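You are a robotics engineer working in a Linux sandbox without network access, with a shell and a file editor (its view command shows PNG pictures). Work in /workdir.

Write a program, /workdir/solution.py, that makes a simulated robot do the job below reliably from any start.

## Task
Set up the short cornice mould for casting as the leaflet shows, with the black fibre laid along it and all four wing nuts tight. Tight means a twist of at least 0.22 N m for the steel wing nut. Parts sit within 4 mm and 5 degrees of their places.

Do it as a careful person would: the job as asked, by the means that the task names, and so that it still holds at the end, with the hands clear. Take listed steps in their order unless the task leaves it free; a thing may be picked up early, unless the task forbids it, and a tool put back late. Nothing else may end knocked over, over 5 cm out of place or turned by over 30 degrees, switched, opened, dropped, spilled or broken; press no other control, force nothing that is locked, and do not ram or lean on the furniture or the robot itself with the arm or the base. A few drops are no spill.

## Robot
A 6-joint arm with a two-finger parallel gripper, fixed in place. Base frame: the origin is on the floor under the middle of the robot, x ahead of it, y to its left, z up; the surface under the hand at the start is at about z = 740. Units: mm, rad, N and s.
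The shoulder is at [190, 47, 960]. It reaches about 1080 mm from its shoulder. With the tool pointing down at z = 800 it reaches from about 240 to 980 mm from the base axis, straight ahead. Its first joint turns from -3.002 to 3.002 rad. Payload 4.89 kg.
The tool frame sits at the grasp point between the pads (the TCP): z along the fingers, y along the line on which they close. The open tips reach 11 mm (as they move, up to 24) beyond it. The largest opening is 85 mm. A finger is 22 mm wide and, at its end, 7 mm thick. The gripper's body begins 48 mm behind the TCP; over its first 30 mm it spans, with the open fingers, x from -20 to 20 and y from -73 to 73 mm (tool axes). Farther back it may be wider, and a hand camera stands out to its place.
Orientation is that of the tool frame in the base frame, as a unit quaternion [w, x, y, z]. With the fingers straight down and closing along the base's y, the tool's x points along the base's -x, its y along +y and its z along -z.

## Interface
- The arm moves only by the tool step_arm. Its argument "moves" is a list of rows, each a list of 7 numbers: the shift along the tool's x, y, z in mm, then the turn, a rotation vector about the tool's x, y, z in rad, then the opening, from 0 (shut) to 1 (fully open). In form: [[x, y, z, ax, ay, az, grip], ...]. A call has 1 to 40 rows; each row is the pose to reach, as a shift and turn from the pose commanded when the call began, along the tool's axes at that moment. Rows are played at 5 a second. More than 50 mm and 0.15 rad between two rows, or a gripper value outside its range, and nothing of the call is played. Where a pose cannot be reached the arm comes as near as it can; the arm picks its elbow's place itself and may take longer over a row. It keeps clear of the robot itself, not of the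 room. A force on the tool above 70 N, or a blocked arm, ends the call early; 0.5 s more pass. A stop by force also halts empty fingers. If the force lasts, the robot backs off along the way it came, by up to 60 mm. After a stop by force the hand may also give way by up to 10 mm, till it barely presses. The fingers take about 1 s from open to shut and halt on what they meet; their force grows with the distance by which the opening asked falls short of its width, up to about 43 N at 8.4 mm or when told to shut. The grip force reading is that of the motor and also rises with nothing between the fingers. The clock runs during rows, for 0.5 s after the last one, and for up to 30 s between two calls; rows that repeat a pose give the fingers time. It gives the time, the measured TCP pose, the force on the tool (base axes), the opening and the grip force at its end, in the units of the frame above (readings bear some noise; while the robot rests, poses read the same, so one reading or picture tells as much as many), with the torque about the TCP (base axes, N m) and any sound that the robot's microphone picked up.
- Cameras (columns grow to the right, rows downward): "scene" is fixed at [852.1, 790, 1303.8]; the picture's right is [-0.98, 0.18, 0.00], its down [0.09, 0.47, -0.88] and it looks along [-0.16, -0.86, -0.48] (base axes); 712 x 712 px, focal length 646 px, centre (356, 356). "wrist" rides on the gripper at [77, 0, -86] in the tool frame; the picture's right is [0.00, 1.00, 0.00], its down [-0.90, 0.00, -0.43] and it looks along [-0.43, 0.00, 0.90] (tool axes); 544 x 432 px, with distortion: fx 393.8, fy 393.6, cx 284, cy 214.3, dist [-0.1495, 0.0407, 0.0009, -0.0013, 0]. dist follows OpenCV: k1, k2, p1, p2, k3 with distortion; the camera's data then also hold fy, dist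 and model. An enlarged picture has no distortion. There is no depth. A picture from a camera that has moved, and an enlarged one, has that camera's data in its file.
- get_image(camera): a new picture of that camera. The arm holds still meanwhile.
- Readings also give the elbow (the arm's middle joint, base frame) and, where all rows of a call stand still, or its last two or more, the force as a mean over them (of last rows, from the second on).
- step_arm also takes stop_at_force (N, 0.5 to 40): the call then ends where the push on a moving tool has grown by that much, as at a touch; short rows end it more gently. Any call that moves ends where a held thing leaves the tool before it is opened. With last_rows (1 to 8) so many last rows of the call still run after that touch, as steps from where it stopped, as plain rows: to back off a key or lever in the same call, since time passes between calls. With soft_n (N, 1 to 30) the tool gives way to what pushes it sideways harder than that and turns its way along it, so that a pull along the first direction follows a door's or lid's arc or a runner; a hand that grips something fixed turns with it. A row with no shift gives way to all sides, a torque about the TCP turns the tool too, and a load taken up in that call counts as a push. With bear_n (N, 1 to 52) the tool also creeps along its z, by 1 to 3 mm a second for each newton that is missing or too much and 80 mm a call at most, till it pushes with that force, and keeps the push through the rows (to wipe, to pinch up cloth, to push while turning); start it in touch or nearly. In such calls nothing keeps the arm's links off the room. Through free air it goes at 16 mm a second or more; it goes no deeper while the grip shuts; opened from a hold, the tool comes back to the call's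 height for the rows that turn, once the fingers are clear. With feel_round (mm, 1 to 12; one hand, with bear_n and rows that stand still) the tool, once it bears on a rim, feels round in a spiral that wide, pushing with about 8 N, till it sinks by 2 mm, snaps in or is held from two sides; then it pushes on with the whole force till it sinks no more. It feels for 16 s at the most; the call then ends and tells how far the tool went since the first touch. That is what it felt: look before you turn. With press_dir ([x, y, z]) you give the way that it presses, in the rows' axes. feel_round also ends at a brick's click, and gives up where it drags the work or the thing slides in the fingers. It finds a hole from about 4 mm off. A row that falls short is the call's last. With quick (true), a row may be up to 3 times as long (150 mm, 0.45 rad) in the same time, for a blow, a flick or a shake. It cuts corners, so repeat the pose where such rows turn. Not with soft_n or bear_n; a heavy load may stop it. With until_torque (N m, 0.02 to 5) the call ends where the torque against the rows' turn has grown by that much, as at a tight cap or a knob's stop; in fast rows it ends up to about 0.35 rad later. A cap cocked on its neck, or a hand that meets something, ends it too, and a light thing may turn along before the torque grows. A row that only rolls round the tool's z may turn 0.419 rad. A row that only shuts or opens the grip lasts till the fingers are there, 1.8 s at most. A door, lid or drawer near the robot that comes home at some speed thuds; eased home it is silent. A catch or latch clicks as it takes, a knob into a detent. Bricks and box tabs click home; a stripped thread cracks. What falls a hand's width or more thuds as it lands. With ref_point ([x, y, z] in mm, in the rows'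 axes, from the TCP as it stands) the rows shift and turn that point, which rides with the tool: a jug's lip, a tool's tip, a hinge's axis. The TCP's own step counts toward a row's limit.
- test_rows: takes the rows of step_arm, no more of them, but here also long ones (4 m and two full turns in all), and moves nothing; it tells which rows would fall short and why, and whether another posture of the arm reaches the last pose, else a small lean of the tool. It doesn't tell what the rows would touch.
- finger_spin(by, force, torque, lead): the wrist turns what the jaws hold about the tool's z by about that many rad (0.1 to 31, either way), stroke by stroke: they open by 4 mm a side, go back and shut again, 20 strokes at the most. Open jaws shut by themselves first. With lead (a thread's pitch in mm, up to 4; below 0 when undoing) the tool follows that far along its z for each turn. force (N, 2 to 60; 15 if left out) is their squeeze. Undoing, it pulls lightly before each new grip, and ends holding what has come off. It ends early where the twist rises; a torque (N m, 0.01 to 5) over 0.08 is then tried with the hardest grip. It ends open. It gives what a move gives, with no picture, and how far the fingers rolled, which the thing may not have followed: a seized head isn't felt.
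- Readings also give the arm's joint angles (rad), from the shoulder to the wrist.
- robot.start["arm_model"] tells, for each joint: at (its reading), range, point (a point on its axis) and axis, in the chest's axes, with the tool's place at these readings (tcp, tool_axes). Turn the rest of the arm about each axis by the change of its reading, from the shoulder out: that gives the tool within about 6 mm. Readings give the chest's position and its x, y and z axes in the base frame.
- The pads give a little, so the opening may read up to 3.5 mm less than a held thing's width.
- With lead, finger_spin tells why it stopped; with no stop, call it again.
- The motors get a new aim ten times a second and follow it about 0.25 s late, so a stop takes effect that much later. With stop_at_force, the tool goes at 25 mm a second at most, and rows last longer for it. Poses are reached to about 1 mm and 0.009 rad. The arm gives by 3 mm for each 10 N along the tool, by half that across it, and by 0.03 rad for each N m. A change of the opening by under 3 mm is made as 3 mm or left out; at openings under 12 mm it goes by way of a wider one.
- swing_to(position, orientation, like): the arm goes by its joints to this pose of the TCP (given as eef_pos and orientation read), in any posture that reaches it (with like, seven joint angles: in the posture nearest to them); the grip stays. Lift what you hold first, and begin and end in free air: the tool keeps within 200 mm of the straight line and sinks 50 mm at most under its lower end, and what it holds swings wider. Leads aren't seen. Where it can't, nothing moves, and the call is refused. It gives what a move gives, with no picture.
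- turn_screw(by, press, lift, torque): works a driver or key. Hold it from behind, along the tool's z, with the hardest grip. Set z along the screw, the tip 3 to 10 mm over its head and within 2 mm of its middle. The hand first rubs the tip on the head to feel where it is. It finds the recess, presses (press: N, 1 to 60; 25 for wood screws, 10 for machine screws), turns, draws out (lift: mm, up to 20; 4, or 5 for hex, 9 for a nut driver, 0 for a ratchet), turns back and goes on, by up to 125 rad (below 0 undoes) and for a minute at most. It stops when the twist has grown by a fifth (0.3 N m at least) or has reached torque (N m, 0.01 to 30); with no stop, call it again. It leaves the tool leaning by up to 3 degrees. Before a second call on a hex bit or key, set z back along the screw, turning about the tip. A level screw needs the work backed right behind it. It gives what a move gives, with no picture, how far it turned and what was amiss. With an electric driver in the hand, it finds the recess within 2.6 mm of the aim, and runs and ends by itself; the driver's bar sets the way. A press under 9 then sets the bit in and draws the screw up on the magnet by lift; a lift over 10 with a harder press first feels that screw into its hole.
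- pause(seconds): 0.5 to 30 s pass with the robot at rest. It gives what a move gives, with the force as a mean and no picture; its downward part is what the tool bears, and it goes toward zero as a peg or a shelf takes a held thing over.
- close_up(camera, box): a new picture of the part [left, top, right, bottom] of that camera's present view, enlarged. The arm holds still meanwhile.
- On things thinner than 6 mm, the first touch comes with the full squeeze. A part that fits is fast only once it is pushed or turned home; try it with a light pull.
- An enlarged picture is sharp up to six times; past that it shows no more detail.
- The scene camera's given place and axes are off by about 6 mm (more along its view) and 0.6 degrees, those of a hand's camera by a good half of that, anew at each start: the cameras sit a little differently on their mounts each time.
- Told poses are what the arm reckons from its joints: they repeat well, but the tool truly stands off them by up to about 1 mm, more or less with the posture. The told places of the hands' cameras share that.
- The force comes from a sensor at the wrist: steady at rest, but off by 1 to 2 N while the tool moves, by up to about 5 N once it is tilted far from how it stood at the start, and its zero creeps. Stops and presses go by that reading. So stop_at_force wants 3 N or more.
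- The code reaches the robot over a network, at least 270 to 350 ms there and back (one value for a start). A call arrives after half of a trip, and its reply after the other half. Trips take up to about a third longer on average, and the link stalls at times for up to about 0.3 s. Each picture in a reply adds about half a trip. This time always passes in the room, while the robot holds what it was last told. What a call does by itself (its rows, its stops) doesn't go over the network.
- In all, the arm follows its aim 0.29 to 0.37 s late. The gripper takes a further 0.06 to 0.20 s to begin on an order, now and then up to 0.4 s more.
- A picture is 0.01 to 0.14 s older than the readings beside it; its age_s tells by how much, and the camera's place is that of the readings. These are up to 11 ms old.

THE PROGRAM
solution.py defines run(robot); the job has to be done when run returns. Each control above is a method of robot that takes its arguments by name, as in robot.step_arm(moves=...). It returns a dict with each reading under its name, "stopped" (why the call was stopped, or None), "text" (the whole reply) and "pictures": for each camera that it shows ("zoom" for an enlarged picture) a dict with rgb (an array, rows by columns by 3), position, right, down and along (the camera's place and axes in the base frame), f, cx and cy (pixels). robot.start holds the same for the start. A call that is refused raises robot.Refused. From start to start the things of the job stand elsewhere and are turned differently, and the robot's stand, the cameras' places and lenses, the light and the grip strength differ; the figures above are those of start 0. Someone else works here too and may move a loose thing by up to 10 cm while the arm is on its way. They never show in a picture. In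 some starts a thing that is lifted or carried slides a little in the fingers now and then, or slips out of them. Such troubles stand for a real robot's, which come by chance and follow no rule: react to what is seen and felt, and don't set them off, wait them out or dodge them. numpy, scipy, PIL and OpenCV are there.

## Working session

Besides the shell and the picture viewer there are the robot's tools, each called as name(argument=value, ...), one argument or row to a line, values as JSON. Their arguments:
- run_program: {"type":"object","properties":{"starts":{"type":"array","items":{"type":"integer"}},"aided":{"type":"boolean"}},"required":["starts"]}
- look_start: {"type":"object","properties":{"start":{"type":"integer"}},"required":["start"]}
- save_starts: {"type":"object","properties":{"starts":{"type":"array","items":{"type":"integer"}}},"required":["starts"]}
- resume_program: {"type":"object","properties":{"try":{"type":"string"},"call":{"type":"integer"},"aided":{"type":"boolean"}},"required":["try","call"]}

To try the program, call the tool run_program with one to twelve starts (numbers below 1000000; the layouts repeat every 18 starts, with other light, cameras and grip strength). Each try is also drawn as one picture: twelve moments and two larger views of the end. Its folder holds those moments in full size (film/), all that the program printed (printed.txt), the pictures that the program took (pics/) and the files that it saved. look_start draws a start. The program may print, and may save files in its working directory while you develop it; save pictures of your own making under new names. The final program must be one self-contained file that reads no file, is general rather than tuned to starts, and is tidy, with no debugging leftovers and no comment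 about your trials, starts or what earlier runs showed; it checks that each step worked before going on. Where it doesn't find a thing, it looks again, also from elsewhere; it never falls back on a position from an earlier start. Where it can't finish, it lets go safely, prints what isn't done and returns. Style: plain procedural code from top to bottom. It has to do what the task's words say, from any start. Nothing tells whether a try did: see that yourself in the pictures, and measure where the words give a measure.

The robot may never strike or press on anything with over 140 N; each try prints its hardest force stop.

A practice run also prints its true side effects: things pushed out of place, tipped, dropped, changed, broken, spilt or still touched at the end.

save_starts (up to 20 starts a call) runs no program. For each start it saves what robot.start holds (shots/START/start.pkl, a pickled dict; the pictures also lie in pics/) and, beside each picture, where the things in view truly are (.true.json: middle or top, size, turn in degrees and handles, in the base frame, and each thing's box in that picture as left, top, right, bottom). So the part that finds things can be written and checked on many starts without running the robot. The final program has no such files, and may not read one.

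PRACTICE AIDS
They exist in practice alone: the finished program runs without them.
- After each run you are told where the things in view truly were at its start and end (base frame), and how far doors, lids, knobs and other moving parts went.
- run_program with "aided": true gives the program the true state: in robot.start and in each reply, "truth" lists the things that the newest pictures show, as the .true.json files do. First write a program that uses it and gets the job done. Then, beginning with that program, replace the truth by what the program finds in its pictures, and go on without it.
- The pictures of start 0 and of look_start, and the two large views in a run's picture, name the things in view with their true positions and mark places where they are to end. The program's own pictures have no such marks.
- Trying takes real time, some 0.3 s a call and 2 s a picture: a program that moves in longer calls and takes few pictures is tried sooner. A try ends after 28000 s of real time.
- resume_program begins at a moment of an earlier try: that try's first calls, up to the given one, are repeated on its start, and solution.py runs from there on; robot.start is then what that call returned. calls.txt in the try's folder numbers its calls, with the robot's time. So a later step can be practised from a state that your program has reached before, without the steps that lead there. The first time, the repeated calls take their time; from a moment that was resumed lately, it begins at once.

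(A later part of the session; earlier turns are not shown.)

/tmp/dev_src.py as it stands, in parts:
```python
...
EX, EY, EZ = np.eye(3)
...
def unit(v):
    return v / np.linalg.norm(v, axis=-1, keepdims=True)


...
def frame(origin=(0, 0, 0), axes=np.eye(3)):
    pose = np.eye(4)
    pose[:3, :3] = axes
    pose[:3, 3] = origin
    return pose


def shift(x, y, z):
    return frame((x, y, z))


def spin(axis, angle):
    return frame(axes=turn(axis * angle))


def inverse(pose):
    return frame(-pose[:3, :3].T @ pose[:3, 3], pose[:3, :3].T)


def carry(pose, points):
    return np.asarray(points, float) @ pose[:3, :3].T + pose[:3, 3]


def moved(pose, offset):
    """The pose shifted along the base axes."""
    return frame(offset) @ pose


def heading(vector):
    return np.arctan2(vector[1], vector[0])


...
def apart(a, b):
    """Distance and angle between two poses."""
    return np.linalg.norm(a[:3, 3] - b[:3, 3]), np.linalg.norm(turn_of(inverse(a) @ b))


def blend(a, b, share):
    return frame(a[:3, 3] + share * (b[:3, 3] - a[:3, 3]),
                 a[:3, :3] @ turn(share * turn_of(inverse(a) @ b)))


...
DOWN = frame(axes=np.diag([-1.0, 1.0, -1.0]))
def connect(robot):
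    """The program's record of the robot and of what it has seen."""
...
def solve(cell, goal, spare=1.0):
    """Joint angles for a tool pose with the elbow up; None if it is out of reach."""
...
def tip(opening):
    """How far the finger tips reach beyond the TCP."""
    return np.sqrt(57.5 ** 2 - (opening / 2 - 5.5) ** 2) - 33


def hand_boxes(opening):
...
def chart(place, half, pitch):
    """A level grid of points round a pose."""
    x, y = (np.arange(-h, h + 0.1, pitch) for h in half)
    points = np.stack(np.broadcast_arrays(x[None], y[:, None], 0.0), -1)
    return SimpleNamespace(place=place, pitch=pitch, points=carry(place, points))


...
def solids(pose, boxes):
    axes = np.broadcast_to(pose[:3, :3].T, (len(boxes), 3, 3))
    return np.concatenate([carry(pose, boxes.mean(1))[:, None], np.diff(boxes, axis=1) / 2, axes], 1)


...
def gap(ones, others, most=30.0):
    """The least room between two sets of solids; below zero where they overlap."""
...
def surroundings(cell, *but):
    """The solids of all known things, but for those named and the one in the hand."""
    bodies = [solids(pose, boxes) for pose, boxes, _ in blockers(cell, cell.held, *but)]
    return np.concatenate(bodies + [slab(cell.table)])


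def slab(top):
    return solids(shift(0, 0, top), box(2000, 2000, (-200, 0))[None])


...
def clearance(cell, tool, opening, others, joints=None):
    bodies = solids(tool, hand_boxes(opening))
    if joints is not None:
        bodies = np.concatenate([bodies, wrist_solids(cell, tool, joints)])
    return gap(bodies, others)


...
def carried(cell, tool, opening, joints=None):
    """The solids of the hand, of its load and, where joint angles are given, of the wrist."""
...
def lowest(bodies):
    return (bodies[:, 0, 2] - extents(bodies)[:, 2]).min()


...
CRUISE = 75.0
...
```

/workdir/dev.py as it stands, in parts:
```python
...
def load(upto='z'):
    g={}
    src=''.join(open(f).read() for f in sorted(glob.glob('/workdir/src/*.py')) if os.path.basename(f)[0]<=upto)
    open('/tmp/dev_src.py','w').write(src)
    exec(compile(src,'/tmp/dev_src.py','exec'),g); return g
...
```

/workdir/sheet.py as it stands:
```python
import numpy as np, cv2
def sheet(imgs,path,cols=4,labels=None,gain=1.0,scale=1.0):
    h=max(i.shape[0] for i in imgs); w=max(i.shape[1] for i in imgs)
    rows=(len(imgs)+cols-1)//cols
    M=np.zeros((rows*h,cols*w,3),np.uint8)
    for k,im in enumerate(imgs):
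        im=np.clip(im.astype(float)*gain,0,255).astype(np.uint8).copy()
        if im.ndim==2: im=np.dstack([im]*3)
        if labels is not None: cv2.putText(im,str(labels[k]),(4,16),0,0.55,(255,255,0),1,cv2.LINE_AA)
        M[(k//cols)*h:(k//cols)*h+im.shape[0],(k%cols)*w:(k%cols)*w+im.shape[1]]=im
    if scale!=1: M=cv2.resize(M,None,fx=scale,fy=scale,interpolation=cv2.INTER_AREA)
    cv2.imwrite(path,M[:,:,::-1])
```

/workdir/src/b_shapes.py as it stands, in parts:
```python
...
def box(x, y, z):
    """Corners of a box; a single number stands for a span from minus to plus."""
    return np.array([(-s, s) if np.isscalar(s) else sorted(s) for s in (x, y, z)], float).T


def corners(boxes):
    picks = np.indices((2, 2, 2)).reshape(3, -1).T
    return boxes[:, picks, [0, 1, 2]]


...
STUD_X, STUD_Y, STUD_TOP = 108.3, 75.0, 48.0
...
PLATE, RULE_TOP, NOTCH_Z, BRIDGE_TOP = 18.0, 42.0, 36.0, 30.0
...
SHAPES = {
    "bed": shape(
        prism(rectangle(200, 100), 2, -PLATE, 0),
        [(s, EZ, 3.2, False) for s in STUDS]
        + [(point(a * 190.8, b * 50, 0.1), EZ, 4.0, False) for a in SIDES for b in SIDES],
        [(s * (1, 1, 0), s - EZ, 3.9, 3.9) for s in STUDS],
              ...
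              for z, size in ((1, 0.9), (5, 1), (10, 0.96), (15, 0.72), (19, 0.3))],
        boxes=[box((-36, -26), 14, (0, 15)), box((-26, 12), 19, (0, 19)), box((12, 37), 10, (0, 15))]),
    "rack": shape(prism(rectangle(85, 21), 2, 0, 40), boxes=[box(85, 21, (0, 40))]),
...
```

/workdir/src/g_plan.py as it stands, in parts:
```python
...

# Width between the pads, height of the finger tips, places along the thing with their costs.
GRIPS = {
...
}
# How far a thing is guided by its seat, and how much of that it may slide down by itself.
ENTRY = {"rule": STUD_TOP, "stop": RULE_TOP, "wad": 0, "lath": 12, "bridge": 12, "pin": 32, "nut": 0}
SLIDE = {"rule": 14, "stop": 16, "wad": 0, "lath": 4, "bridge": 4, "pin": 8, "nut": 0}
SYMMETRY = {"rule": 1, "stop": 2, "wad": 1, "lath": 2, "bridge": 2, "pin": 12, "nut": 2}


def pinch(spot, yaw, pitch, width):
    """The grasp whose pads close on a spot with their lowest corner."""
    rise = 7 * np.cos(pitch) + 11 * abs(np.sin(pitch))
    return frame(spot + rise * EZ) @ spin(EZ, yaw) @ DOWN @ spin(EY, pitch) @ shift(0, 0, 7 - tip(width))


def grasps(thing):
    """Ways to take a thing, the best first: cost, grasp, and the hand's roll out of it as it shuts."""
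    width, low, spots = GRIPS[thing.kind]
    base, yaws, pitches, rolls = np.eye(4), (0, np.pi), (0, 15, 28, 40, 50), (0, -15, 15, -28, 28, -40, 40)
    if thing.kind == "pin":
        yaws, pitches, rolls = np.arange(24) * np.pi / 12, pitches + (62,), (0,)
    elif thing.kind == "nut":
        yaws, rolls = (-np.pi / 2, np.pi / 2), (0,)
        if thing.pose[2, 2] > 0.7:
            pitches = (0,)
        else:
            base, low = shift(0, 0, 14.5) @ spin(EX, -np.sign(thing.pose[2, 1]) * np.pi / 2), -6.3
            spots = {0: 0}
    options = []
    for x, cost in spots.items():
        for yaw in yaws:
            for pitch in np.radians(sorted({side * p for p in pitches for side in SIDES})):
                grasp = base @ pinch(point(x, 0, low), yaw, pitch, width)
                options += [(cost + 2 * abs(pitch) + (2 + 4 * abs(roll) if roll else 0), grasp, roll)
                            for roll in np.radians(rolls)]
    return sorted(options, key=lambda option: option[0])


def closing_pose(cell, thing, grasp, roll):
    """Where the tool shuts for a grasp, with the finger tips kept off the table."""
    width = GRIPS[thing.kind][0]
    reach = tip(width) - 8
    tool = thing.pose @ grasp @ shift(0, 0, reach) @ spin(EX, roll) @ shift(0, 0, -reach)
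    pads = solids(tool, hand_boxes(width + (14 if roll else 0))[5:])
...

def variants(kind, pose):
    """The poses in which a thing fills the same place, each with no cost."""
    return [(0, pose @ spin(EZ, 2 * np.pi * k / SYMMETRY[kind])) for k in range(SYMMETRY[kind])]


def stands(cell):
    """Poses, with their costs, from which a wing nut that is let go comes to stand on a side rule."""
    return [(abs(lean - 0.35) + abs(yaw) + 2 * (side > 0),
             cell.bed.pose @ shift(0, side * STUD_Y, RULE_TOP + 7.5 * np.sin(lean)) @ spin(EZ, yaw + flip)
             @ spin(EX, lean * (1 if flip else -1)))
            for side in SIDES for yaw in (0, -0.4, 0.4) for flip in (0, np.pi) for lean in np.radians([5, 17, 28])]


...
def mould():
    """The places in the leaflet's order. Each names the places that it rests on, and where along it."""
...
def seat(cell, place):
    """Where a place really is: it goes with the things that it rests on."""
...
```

```bash
cd /workdir && python3 - <<'E'
p='src/b_shapes.py'; s=open(p).read()
s=s.replace("boxes=[box((-36, -26), 14, (0, 15)), box((-26, 12), 19, (0, 19)), box((12, 37), 10, (0, 15))]),",
"boxes=[box((-36, 22), 12, (0, 15)), box((-26, 6), 19, (0, 12)), box((-24, 10), 13, (0, 19)),\n               box((22, 37), 6, (0, 12))]),")
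open(p,'w').write(s)
p='src/g_plan.py'; s=open(p).read()
a=s.index("# Width between the pads"); b=s.index("def variants(kind")
s=s[:a]+'''# How far a thing is guided by its seat, and how much of that it may slide down by itself.
ENTRY = {"rule": STUD_TOP, "stop": RULE_TOP, "wad": 0, "lath": 12, "bridge": 12, "pin": 32, "nut": 0}
SLIDE = {"rule": 14, "stop": 16, "wad": 0, "lath": 4, "bridge": 4, "pin": 8, "nut": 0}
SYMMETRY = {"rule": 1, "stop": 2, "wad": 1, "lath": 2, "bridge": 2, "pin": 12, "nut": 2}
PITCHES = (0, -10, 10, -20, 20, -30, 30, -40, 40, -50, 50)
LEANS = (0, -8, 8, -17, 17, -28, 28, -38, 38)


def holds(thing):
    """Where a thing can be pinched: cost, frame of the finger tips' lowest point, width, hand pitches and leans.

    A hold that costs FETCH or more only serves to carry the thing to a better spot.
    """
    def bar(width, lows, spots, rate):
        return [(abs(x) * rate + abs(low - lows[0]) / 4, shift(x, 0, low), width, PITCHES, LEANS)
                for low in lows for x in spots]

    if thing.kind == "rule":
        return bar(30, (19, 25), (0, -15, 15), 0.1)
    if thing.kind == "stop":
        return bar(12, (29, 35), (0, -12, 12, -24, 24), 0.05)
    if thing.kind == "lath":
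        return bar(14, (4, 9), range(-160, 161, 20), 0.025)
    if thing.kind == "bridge":
        return bar(18, (13.5, 19), range(-75, 76, 15), 0.05)
    if thing.kind == "pin":
        return [(0.3 * (low - 34), shift(0, 0, low) @ spin(EZ, yaw), 14, PITCHES + (-62, 62), (0,))
                for low in (34, 38) for yaw in np.arange(12) * np.pi / 12]
    if thing.kind == "wad":
        return [((FETCH + abs(yaw)) * bool(yaw), shift(-9 * np.cos(yaw) ** 2, 0, 2.5) @ spin(EZ, yaw),
                 38 + 34 * np.sin(yaw) ** 2, PITCHES, (0,)) for yaw in np.radians(np.arange(-75, 91, 15))]
    if thing.pose[2, 2] > 0.7:
        return [(0, shift(0, 0, 7) @ spin(EZ, np.pi / 2), 41, (0,), (0,))]
    level = spin(EX, -np.sign(thing.pose[2, 1]) * np.pi / 2)
    return [((14.5 - z) / 4 + (low + 6.3) / 3, shift(0, 0, z) @ level @ shift(0, 0, low) @ spin(EZ, np.pi / 2), 41,
             PITCHES, (0,)) for z in (14.5, 10, 6) for low in (-6.3, -3.8)] + [
        (FETCH + 1, shift(0, 0, 9.5) @ level @ shift(0, 0, -6.3), 19, PITCHES, (0,))]


FETCH = 10


def grasps(thing):
    """All ways to take a thing, the best first. A hand that leans across a thing rolls it into its pads."""
    options = []
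    for cost, base, width, pitches, leans in holds(thing):
        for pitch in np.radians(pitches):
            rise = 7 * np.cos(pitch) + 11 * abs(np.sin(pitch))
            for yaw in (0, np.pi):
                pose = base @ shift(0, 0, rise) @ spin(EZ, yaw) @ DOWN @ spin(EY, pitch) @ shift(0, 0, 7 - tip(width))
                options += [SimpleNamespace(cost=cost + 2 * abs(pitch) + 1.5 * bool(lean) + 4 * abs(lean), pose=pose,
                                            lean=lean, width=width, fetch=cost >= FETCH) for lean in np.radians(leans)]
    return sorted(options, key=lambda option: option.cost)


def closing_pose(cell, thing, grasp):
    """Where the tool shuts for a grasp, with the finger tips kept off the table."""
    reach = tip(grasp.width) - 8
    tool = thing.pose @ grasp.pose @ shift(0, 0, reach) @ spin(EX, grasp.lean) @ shift(0, 0, -reach)
    pads = solids(tool, hand_boxes(grasp.width + 14 * bool(grasp.lean))[5:])
    return moved(tool, EZ * max(0, cell.table + 1.2 - lowest(pads)))


def above(cell, tool, height):
    """The tool raised, and drawn toward the robot where its reach calls for that."""
    inward = unit((cell.pivots[0] - tool[:3, 3]) * (1, 1, 0))
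    poses = [moved(tool, height * EZ + pull * inward) for pull in (0, 10, 20, 35, 60, 100)]
    return next((pose for pose in poses if solve(cell, pose, 0.7) is not None), poses[-1])


def approach(cell, thing, tool, opening):
    """The poses by which the tool comes in: above all that stands on the table, then just short of the thing."""
    low = lowest(solids(tool, hand_boxes(opening)[5:]))
    top = carry(thing.pose, corners(SHAPES[thing.kind]["boxes"]))[..., 2].max() - 12 * (thing.kind == "rule")
    near = tool @ shift(0, 0, -(top + 6 - low) / max(-tool[2, 2], 0.5))
    return above(cell, near, max(25, cell.table + CRUISE - top - 6)), near


def pick_cost(cell, thing, tool, width, others):
    """The cost of coming in to a pose, and the best opening for that; None where it can't be done."""
    joints = solve(cell, tool)
    if joints is None or clearance(cell, tool, width + 5, others, joints) < 0.8:
        return None
    hover, near = approach(cell, thing, tool, width)
    if any(solve(cell, pose, 0.3) is None for pose in (hover, near, moved(tool, 15 * EZ))):
        return None
    if clearance(cell, tool, width, slab(cell.table), joints) < 0.9:
        return None
    own, best = solids(thing.pose, SHAPES[thing.kind]["boxes"]), (0.8, None)
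    for opening in np.minimum(85, width + np.array([20, 16, 12, 9, 7, 5])):
        inner = gap(solids(tool, hand_boxes(opening)), own)
        outer = min(clearance(cell, pose, opening, others, joints) for pose in (tool, blend(tool, near, 0.5), near, hover))
        if min(inner, outer) > best[0]:
            best = min(inner, outer), opening
        if outer > inner:
            break
    return best[1] and (8 / best[0] + 2 * (1 + tool[2, 2]) + 0.02 * abs(joints[5] - cell.joints[5]), best[1])


def place_cost(cell, kind, grasp, width, goal, others):
    """The cost of letting a thing go at a goal, and how far above it; None where it can't be done."""
    tool = goal @ grasp
    joints = solve(cell, tool)
    if joints is None or solve(cell, moved(tool, EZ * (ENTRY[kind] + 50)), 0.7) is None:
        return None
    for slide in np.arange(0, SLIDE[kind] + 1, 2):
        room = min(clearance(cell, moved(tool, EZ * (slide + d)), width + 7, others, joints) for d in (0, 20))
        if room > 1:
            return 1 / room + 0.05 * slide + 0.01 * abs(joints[5]), slide
    return None


def best_goal(cell, kind, grasp, width, goals, others):
    """Of goals with their costs, the one at which a held thing is best let go: cost, goal, slide."""
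    best = None
    for cost, goal in sorted(goals, key=lambda option: option[0]):
        if best and cost + 0.3 > best[0] and cost > 0:
            break
        result = place_cost(cell, kind, grasp, width, goal, others)
        if result and (best is None or cost + result[0] < best[0]):
            best = cost + result[0], goal, result[1]
    return best


def plan_pick(cell, thing, goals=None):
    """The best way to take a thing so that it can be let go at one of the goals, or else to fetch it."""
    others, best = surroundings(cell, thing), None
    for grasp in grasps(thing):
        if best and grasp.cost + 1 > best.cost:
            break
        tool = closing_pose(cell, thing, grasp)
        held = grasp.pose if grasp.lean else inverse(thing.pose) @ tool
        raised = apart(held, grasp.pose)[0]
        taking = raised < 7 and not (goals and grasp.fetch) and pick_cost(cell, thing, tool, grasp.width, others[:-1])
        if not taking:
            continue
        cost = grasp.cost + taking[0] + 0.2 * raised + 2 * sum(
            distance < 6 and angle < 0.15 for distance, angle in (apart(tool, other) for other in thing.misses))
        if goals and (best is None or cost < best.cost):
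            placing = best_goal(cell, thing.kind, held, grasp.width, goals, others)
            cost += placing[0] if placing else np.inf
        if cost < (best.cost if best else np.inf):
            best = SimpleNamespace(cost=cost, thing=thing, grasp=grasp, opening=taking[1])
    return best


def free_spots(cell, thing):
    """Poses on the table, with their costs, at which a thing lies as it does now with room all round."""
    others = np.concatenate([surroundings(cell, thing)[:-1], solids(cell.bed.pose, box(230, 130, 60)[None])])
    boxes = SHAPES[thing.kind]["boxes"]
    level = frame(axes=thing.pose[:3, :3]) if thing.kind == "nut" else spin(EZ, heading(thing.pose[:3, 0]))
    level = moved(level, EZ * -lowest(solids(level, boxes)))
    spots = []
    for spot in chart(cell.bed.pose @ shift(0, -50, -PLATE), (560, 160), 40).points.reshape(-1, 3):
        reach = np.linalg.norm((spot - cell.pivots[0])[:2])
        for yaw in np.arange(12) * np.pi / 6 if 480 < reach < 800 else ():
            pose = frame(spot) @ spin(EZ, yaw) @ level
            bodies = solids(pose, boxes)
            room = gap(bodies, others, 70)
            if room > 30 and (abs(carry(inverse(cell.bed.pose) @ pose, corners(boxes))[..., :2]) < (600, 245)).all():
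                spots.append((1 + (70 - room) / 10 + np.linalg.norm(spot - thing.pose[:3, 3]) / 300, pose))
    return spots


'''+s[b:]
open(p,'w').write(s)
E
cat > t10.py <<'E'
from dev import *
g=load(); globals().update(g)
np.set_printoptions(suppress=True,precision=1,linewidth=200)
def mkcell(L):
    D=pickle.load(open(f'data/{L}.pkl','rb'))
    st=dict(D['start'],pictures={'wrist':D['lens']})
    cell=connect(SimpleNamespace(start=st))
    cell.things=[SimpleNamespace(kind=k,pose=p,fixed=False,misses=[]) for k,p in pickle.load(open(f'data/things{L}.pkl','rb'))]
    cell.bed=cell.things[0]; cell.table=cell.bed.pose[2,3]-18
    return cell
if __name__=='__main__':
  for L in [int(a) for a in sys.argv[1:]] or range(18):
    cell=mkcell(L); t0=time.time(); out=[]
    for pl in mould():
        goals=stands(cell) if pl.kind=='nut' else variants(pl.kind,seat(cell,pl))
        C=[t for t in cell.things if t.kind==pl.kind and not t.fixed]
        P=[p for p in (plan_pick(cell,t,goals) for t in C) if p]; tag=''
        if not P: P=[p for p in (plan_pick(cell,t) for t in C) if p]; tag='FETCH '
        if P:
            p=min(P,key=lambda p:p.cost); t=p.thing
            tool=closing_pose(cell,t,p.grasp); tilt=np.degrees(np.arccos(min(1,-tool[2,2])))
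            if tag:
                t1=time.time(); S=free_spots(cell,t); b=best_goal(cell,t.kind,p.grasp.pose,p.grasp.width,S,surroundings(cell,t)); tag+=f'{len(S)} {b and (inverse(cell.bed.pose)@b[1])[:2,3]} '
            if tag or tilt>25 or p.opening-p.grasp.width<9 or p.cost>4.5 or p.grasp.lean: out.append(f"{tag}{pl.kind}:c{p.cost:.1f} t{tilt:.0f} l{np.degrees(p.grasp.lean):.0f} w{p.grasp.width:.0f}+{p.opening-p.grasp.width:.0f} x{p.grasp.pose[0,3]:.0f}")
        else:
            t=C[0]; out.append(f"**{pl.kind} NONE at {(inverse(cell.bed.pose)@t.pose)[:2,3]} r={np.linalg.norm(t.pose[:2,3]-[60,0]):.0f}**")
        t.fixed=True; t.pose=seat(cell,pl); pl.thing=t
    print(L,f'{time.time()-t0:.0f}s',' | '.join(out),flush=True)
E
(python3 t10.py 0 1 2 3 4 5 6 7 8 > /tmp/o1.txt &  python3 t10.py 9 10 11 12 13 14 15 16 17 > /tmp/o2.txt; wait); cat /tmp/o1.txt /tmp/o2.txt
```

```text
0 5s **wad NONE at [-382.1  149.5] r=1051**
1 7s nut:c3.1 t40 l0 w41+20 x-0 | FETCH 390 None nut:c12.4 t10 l0 w19+20 x3 | FETCH 297 [-360. -130.] wad:c12.2 t20 l0 w40+20 x-14 | bridge:c4.7 t0 l0 w18+20 x-75 | pin:c7.1 t50 l0 w14+7 x-3
2 5s nut:c2.5 t30 l0 w41+20 x-0 | bridge:c2.8 t40 l0 w18+20 x-11 | bridge:c4.3 t22 l8 w18+16 x6
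3 6s FETCH 399 [480.  70.] nut:c4.3 t30 l0 w41+20 x0
4 7s nut:c6.2 t0 l0 w41+5 x0 | FETCH 407 [-400. -170.] wad:c13.6 t40 l0 w55+20 x1
5 6s FETCH 317 None nut:c12.3 t10 l0 w19+20 x-3 | FETCH 316 None nut:c13.4 t30 l0 w19+20 x9 | stop:c5.2 t17 l-17 w12+16 x0 | FETCH 280 [-400. -170.] wad:c12.2 t20 l0 w40+20 x-14
6 4s 
7 5s FETCH 411 [480. 110.] nut:c4.5 t0 l0 w41+20 x0 | bridge:c5.5 t30 l-28 w18+20 x-3
8 9s FETCH 424 [-360. -210.] wad:c13.0 t30 l0 w46+20 x-13 | FETCH 408 [-360. -210.] wad:c13.2 t30 l0 w55+20 x0
9 12s wad:c2.6 t30 l0 w38+20 x-1 | bridge:c4.7 t0 l0 w18+20 x75
10 5s pin:c4.5 t17 l0 w14+9 x0
11 5s FETCH 409 [-360.  -90.] wad:c13.2 t30 l0 w55+20 x0
12 12s nut:c6.9 t0 l0 w41+5 x0 | bridge:c8.6 t8 l-8 w18+12 x-45
13 10s lath:c4.2 t0 l0 w14+5 x0 | bridge:c3.5 t13 l-8 w18+20 x-3 | bridge:c5.9 t10 l0 w18+20 x72
14 7s 
15 5s 
16 4s nut:c3.9 t0 l0 w41+7 x0
17 6s FETCH 321 [ 120. -210.] nut:c2.1 t30 l0 w41+20 x0
```

```bash
cd /workdir && cat > t11.py <<'E'
from t10 import *
cell=mkcell(0); B=inverse(cell.bed.pose)
t=max((t for t in cell.things if t.kind=='wad'),key=lambda t:np.linalg.norm(t.pose[:2,3]-[60,0]))
print(cell.links,cell.pivots[0],t.pose[:3,3])
for gr in grasps(t):
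    tool=closing_pose(cell,t,gr); j=solve(cell,tool,0)
    if j is None: continue
    hover,near=approach(cell,t,tool,gr.width)
    gs=[(gap(carried(cell,tool,gr.width+5,j),solids(o.pose,SHAPES[o.kind]['boxes'])),o.kind) for o in cell.things if o is not t]
    print(f'{gr.cost:.1f} w{gr.width:.0f} tilt {np.degrees(np.arccos(-tool[2,2])):.0f} elbow {j[2]:.2f}',[solve(cell,p,.3) is not None for p in (hover,near,moved(tool,15*EZ))],min(gs),clearance(cell,tool,gr.width,slab(cell.table),j),gap(solids(tool,hand_boxes(min(85,gr.width+20))),solids(t.pose,SHAPES['wad']['boxes'])))
print(cell.limits)
E
python3 t11.py
```

```text
(np.float64(425.0161518880883), np.float64(391.9667019598851), np.float64(133.9646076387173), np.float64(99.98765738582779), np.float64(242.0528574082631)) [ 60.    0.1 959.9] [1110.8   -4.4  739.7]
12.2 w55 tilt 40 elbow 0.28 [True, True, True] (np.float64(-5.078527950598955), 'bridge') 2.540129792232264 8.862175361944761
12.2 w55 tilt 40 elbow 0.28 [False, False, False] (np.float64(10.107052746320736), 'bed') 2.540129792232264 8.862175361944775
12.3 w46 tilt 50 elbow 0.25 [True, True, True] (np.float64(-24.97562990934003), 'bed') 2.5437250872462585 8.482695154586711
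12.3 w46 tilt 50 elbow 0.25 [True, True, True] (np.float64(-24.975629909340043), 'bed') 2.5437250872462585 8.482695154586693
12.4 w64 tilt 40 elbow 0.33 [True, True, True] (np.float64(9.408107857847938), 'bridge') 2.536823677587819 4.758502901460794
12.4 w64 tilt 40 elbow 0.33 [True, True, True] (np.float64(12.262771353047938), 'bridge') 2.536823677587819 4.75850290146078
12.5 w55 tilt 50 elbow 0.46 [True, True, True] (np.float64(-29.453195952959476), 'bed') 2.1485278713502822 8.643190007076141
12.5 w55 tilt 50 elbow 0.46 [False, False, False] (np.float64(-29.453195952959476), 'bed') 2.54070854522179 8.643190007076145
12.7 w70 tilt 40 elbow 0.21 [True, True, True] (np.float64(0.8298192132884257), 'bridge') 2.5338268572127447 4.62548730520866
12.7 w70 tilt 40 elbow 0.21 [True, True, True] (np.float64(11.813477631301708), 'bridge') 2.5338268572127447 4.625487305208662
12.8 w64 tilt 50 elbow 0.50 [True, True, True] (np.float64(-29.634237096726796), 'bed') 0.887335402589656 4.758502901460789
12.8 w64 tilt 50 elbow 0.50 [True, True, True] (np.float64(-29.634237096726782), 'bed') 2.5373372634104214 4.758502901460789
13.1 w70 tilt 50 elbow 0.41 [True, True, True] (np.float64(-25.798097900768944), 'bed') -0.21313609599013716 4.62548730520863
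13.1 w70 tilt 50 elbow 0.41 [True, True, True] (np.float64(-25.798097900768944), 'bed') 2.5342402758434304 4.625487305208633
[[-3.   3. ]
 [-1.7  2. ]
 [ 0.   2.9]
 [-1.2  4.8]
 [-3.   3. ]
 [-3.1  3.1]]
```

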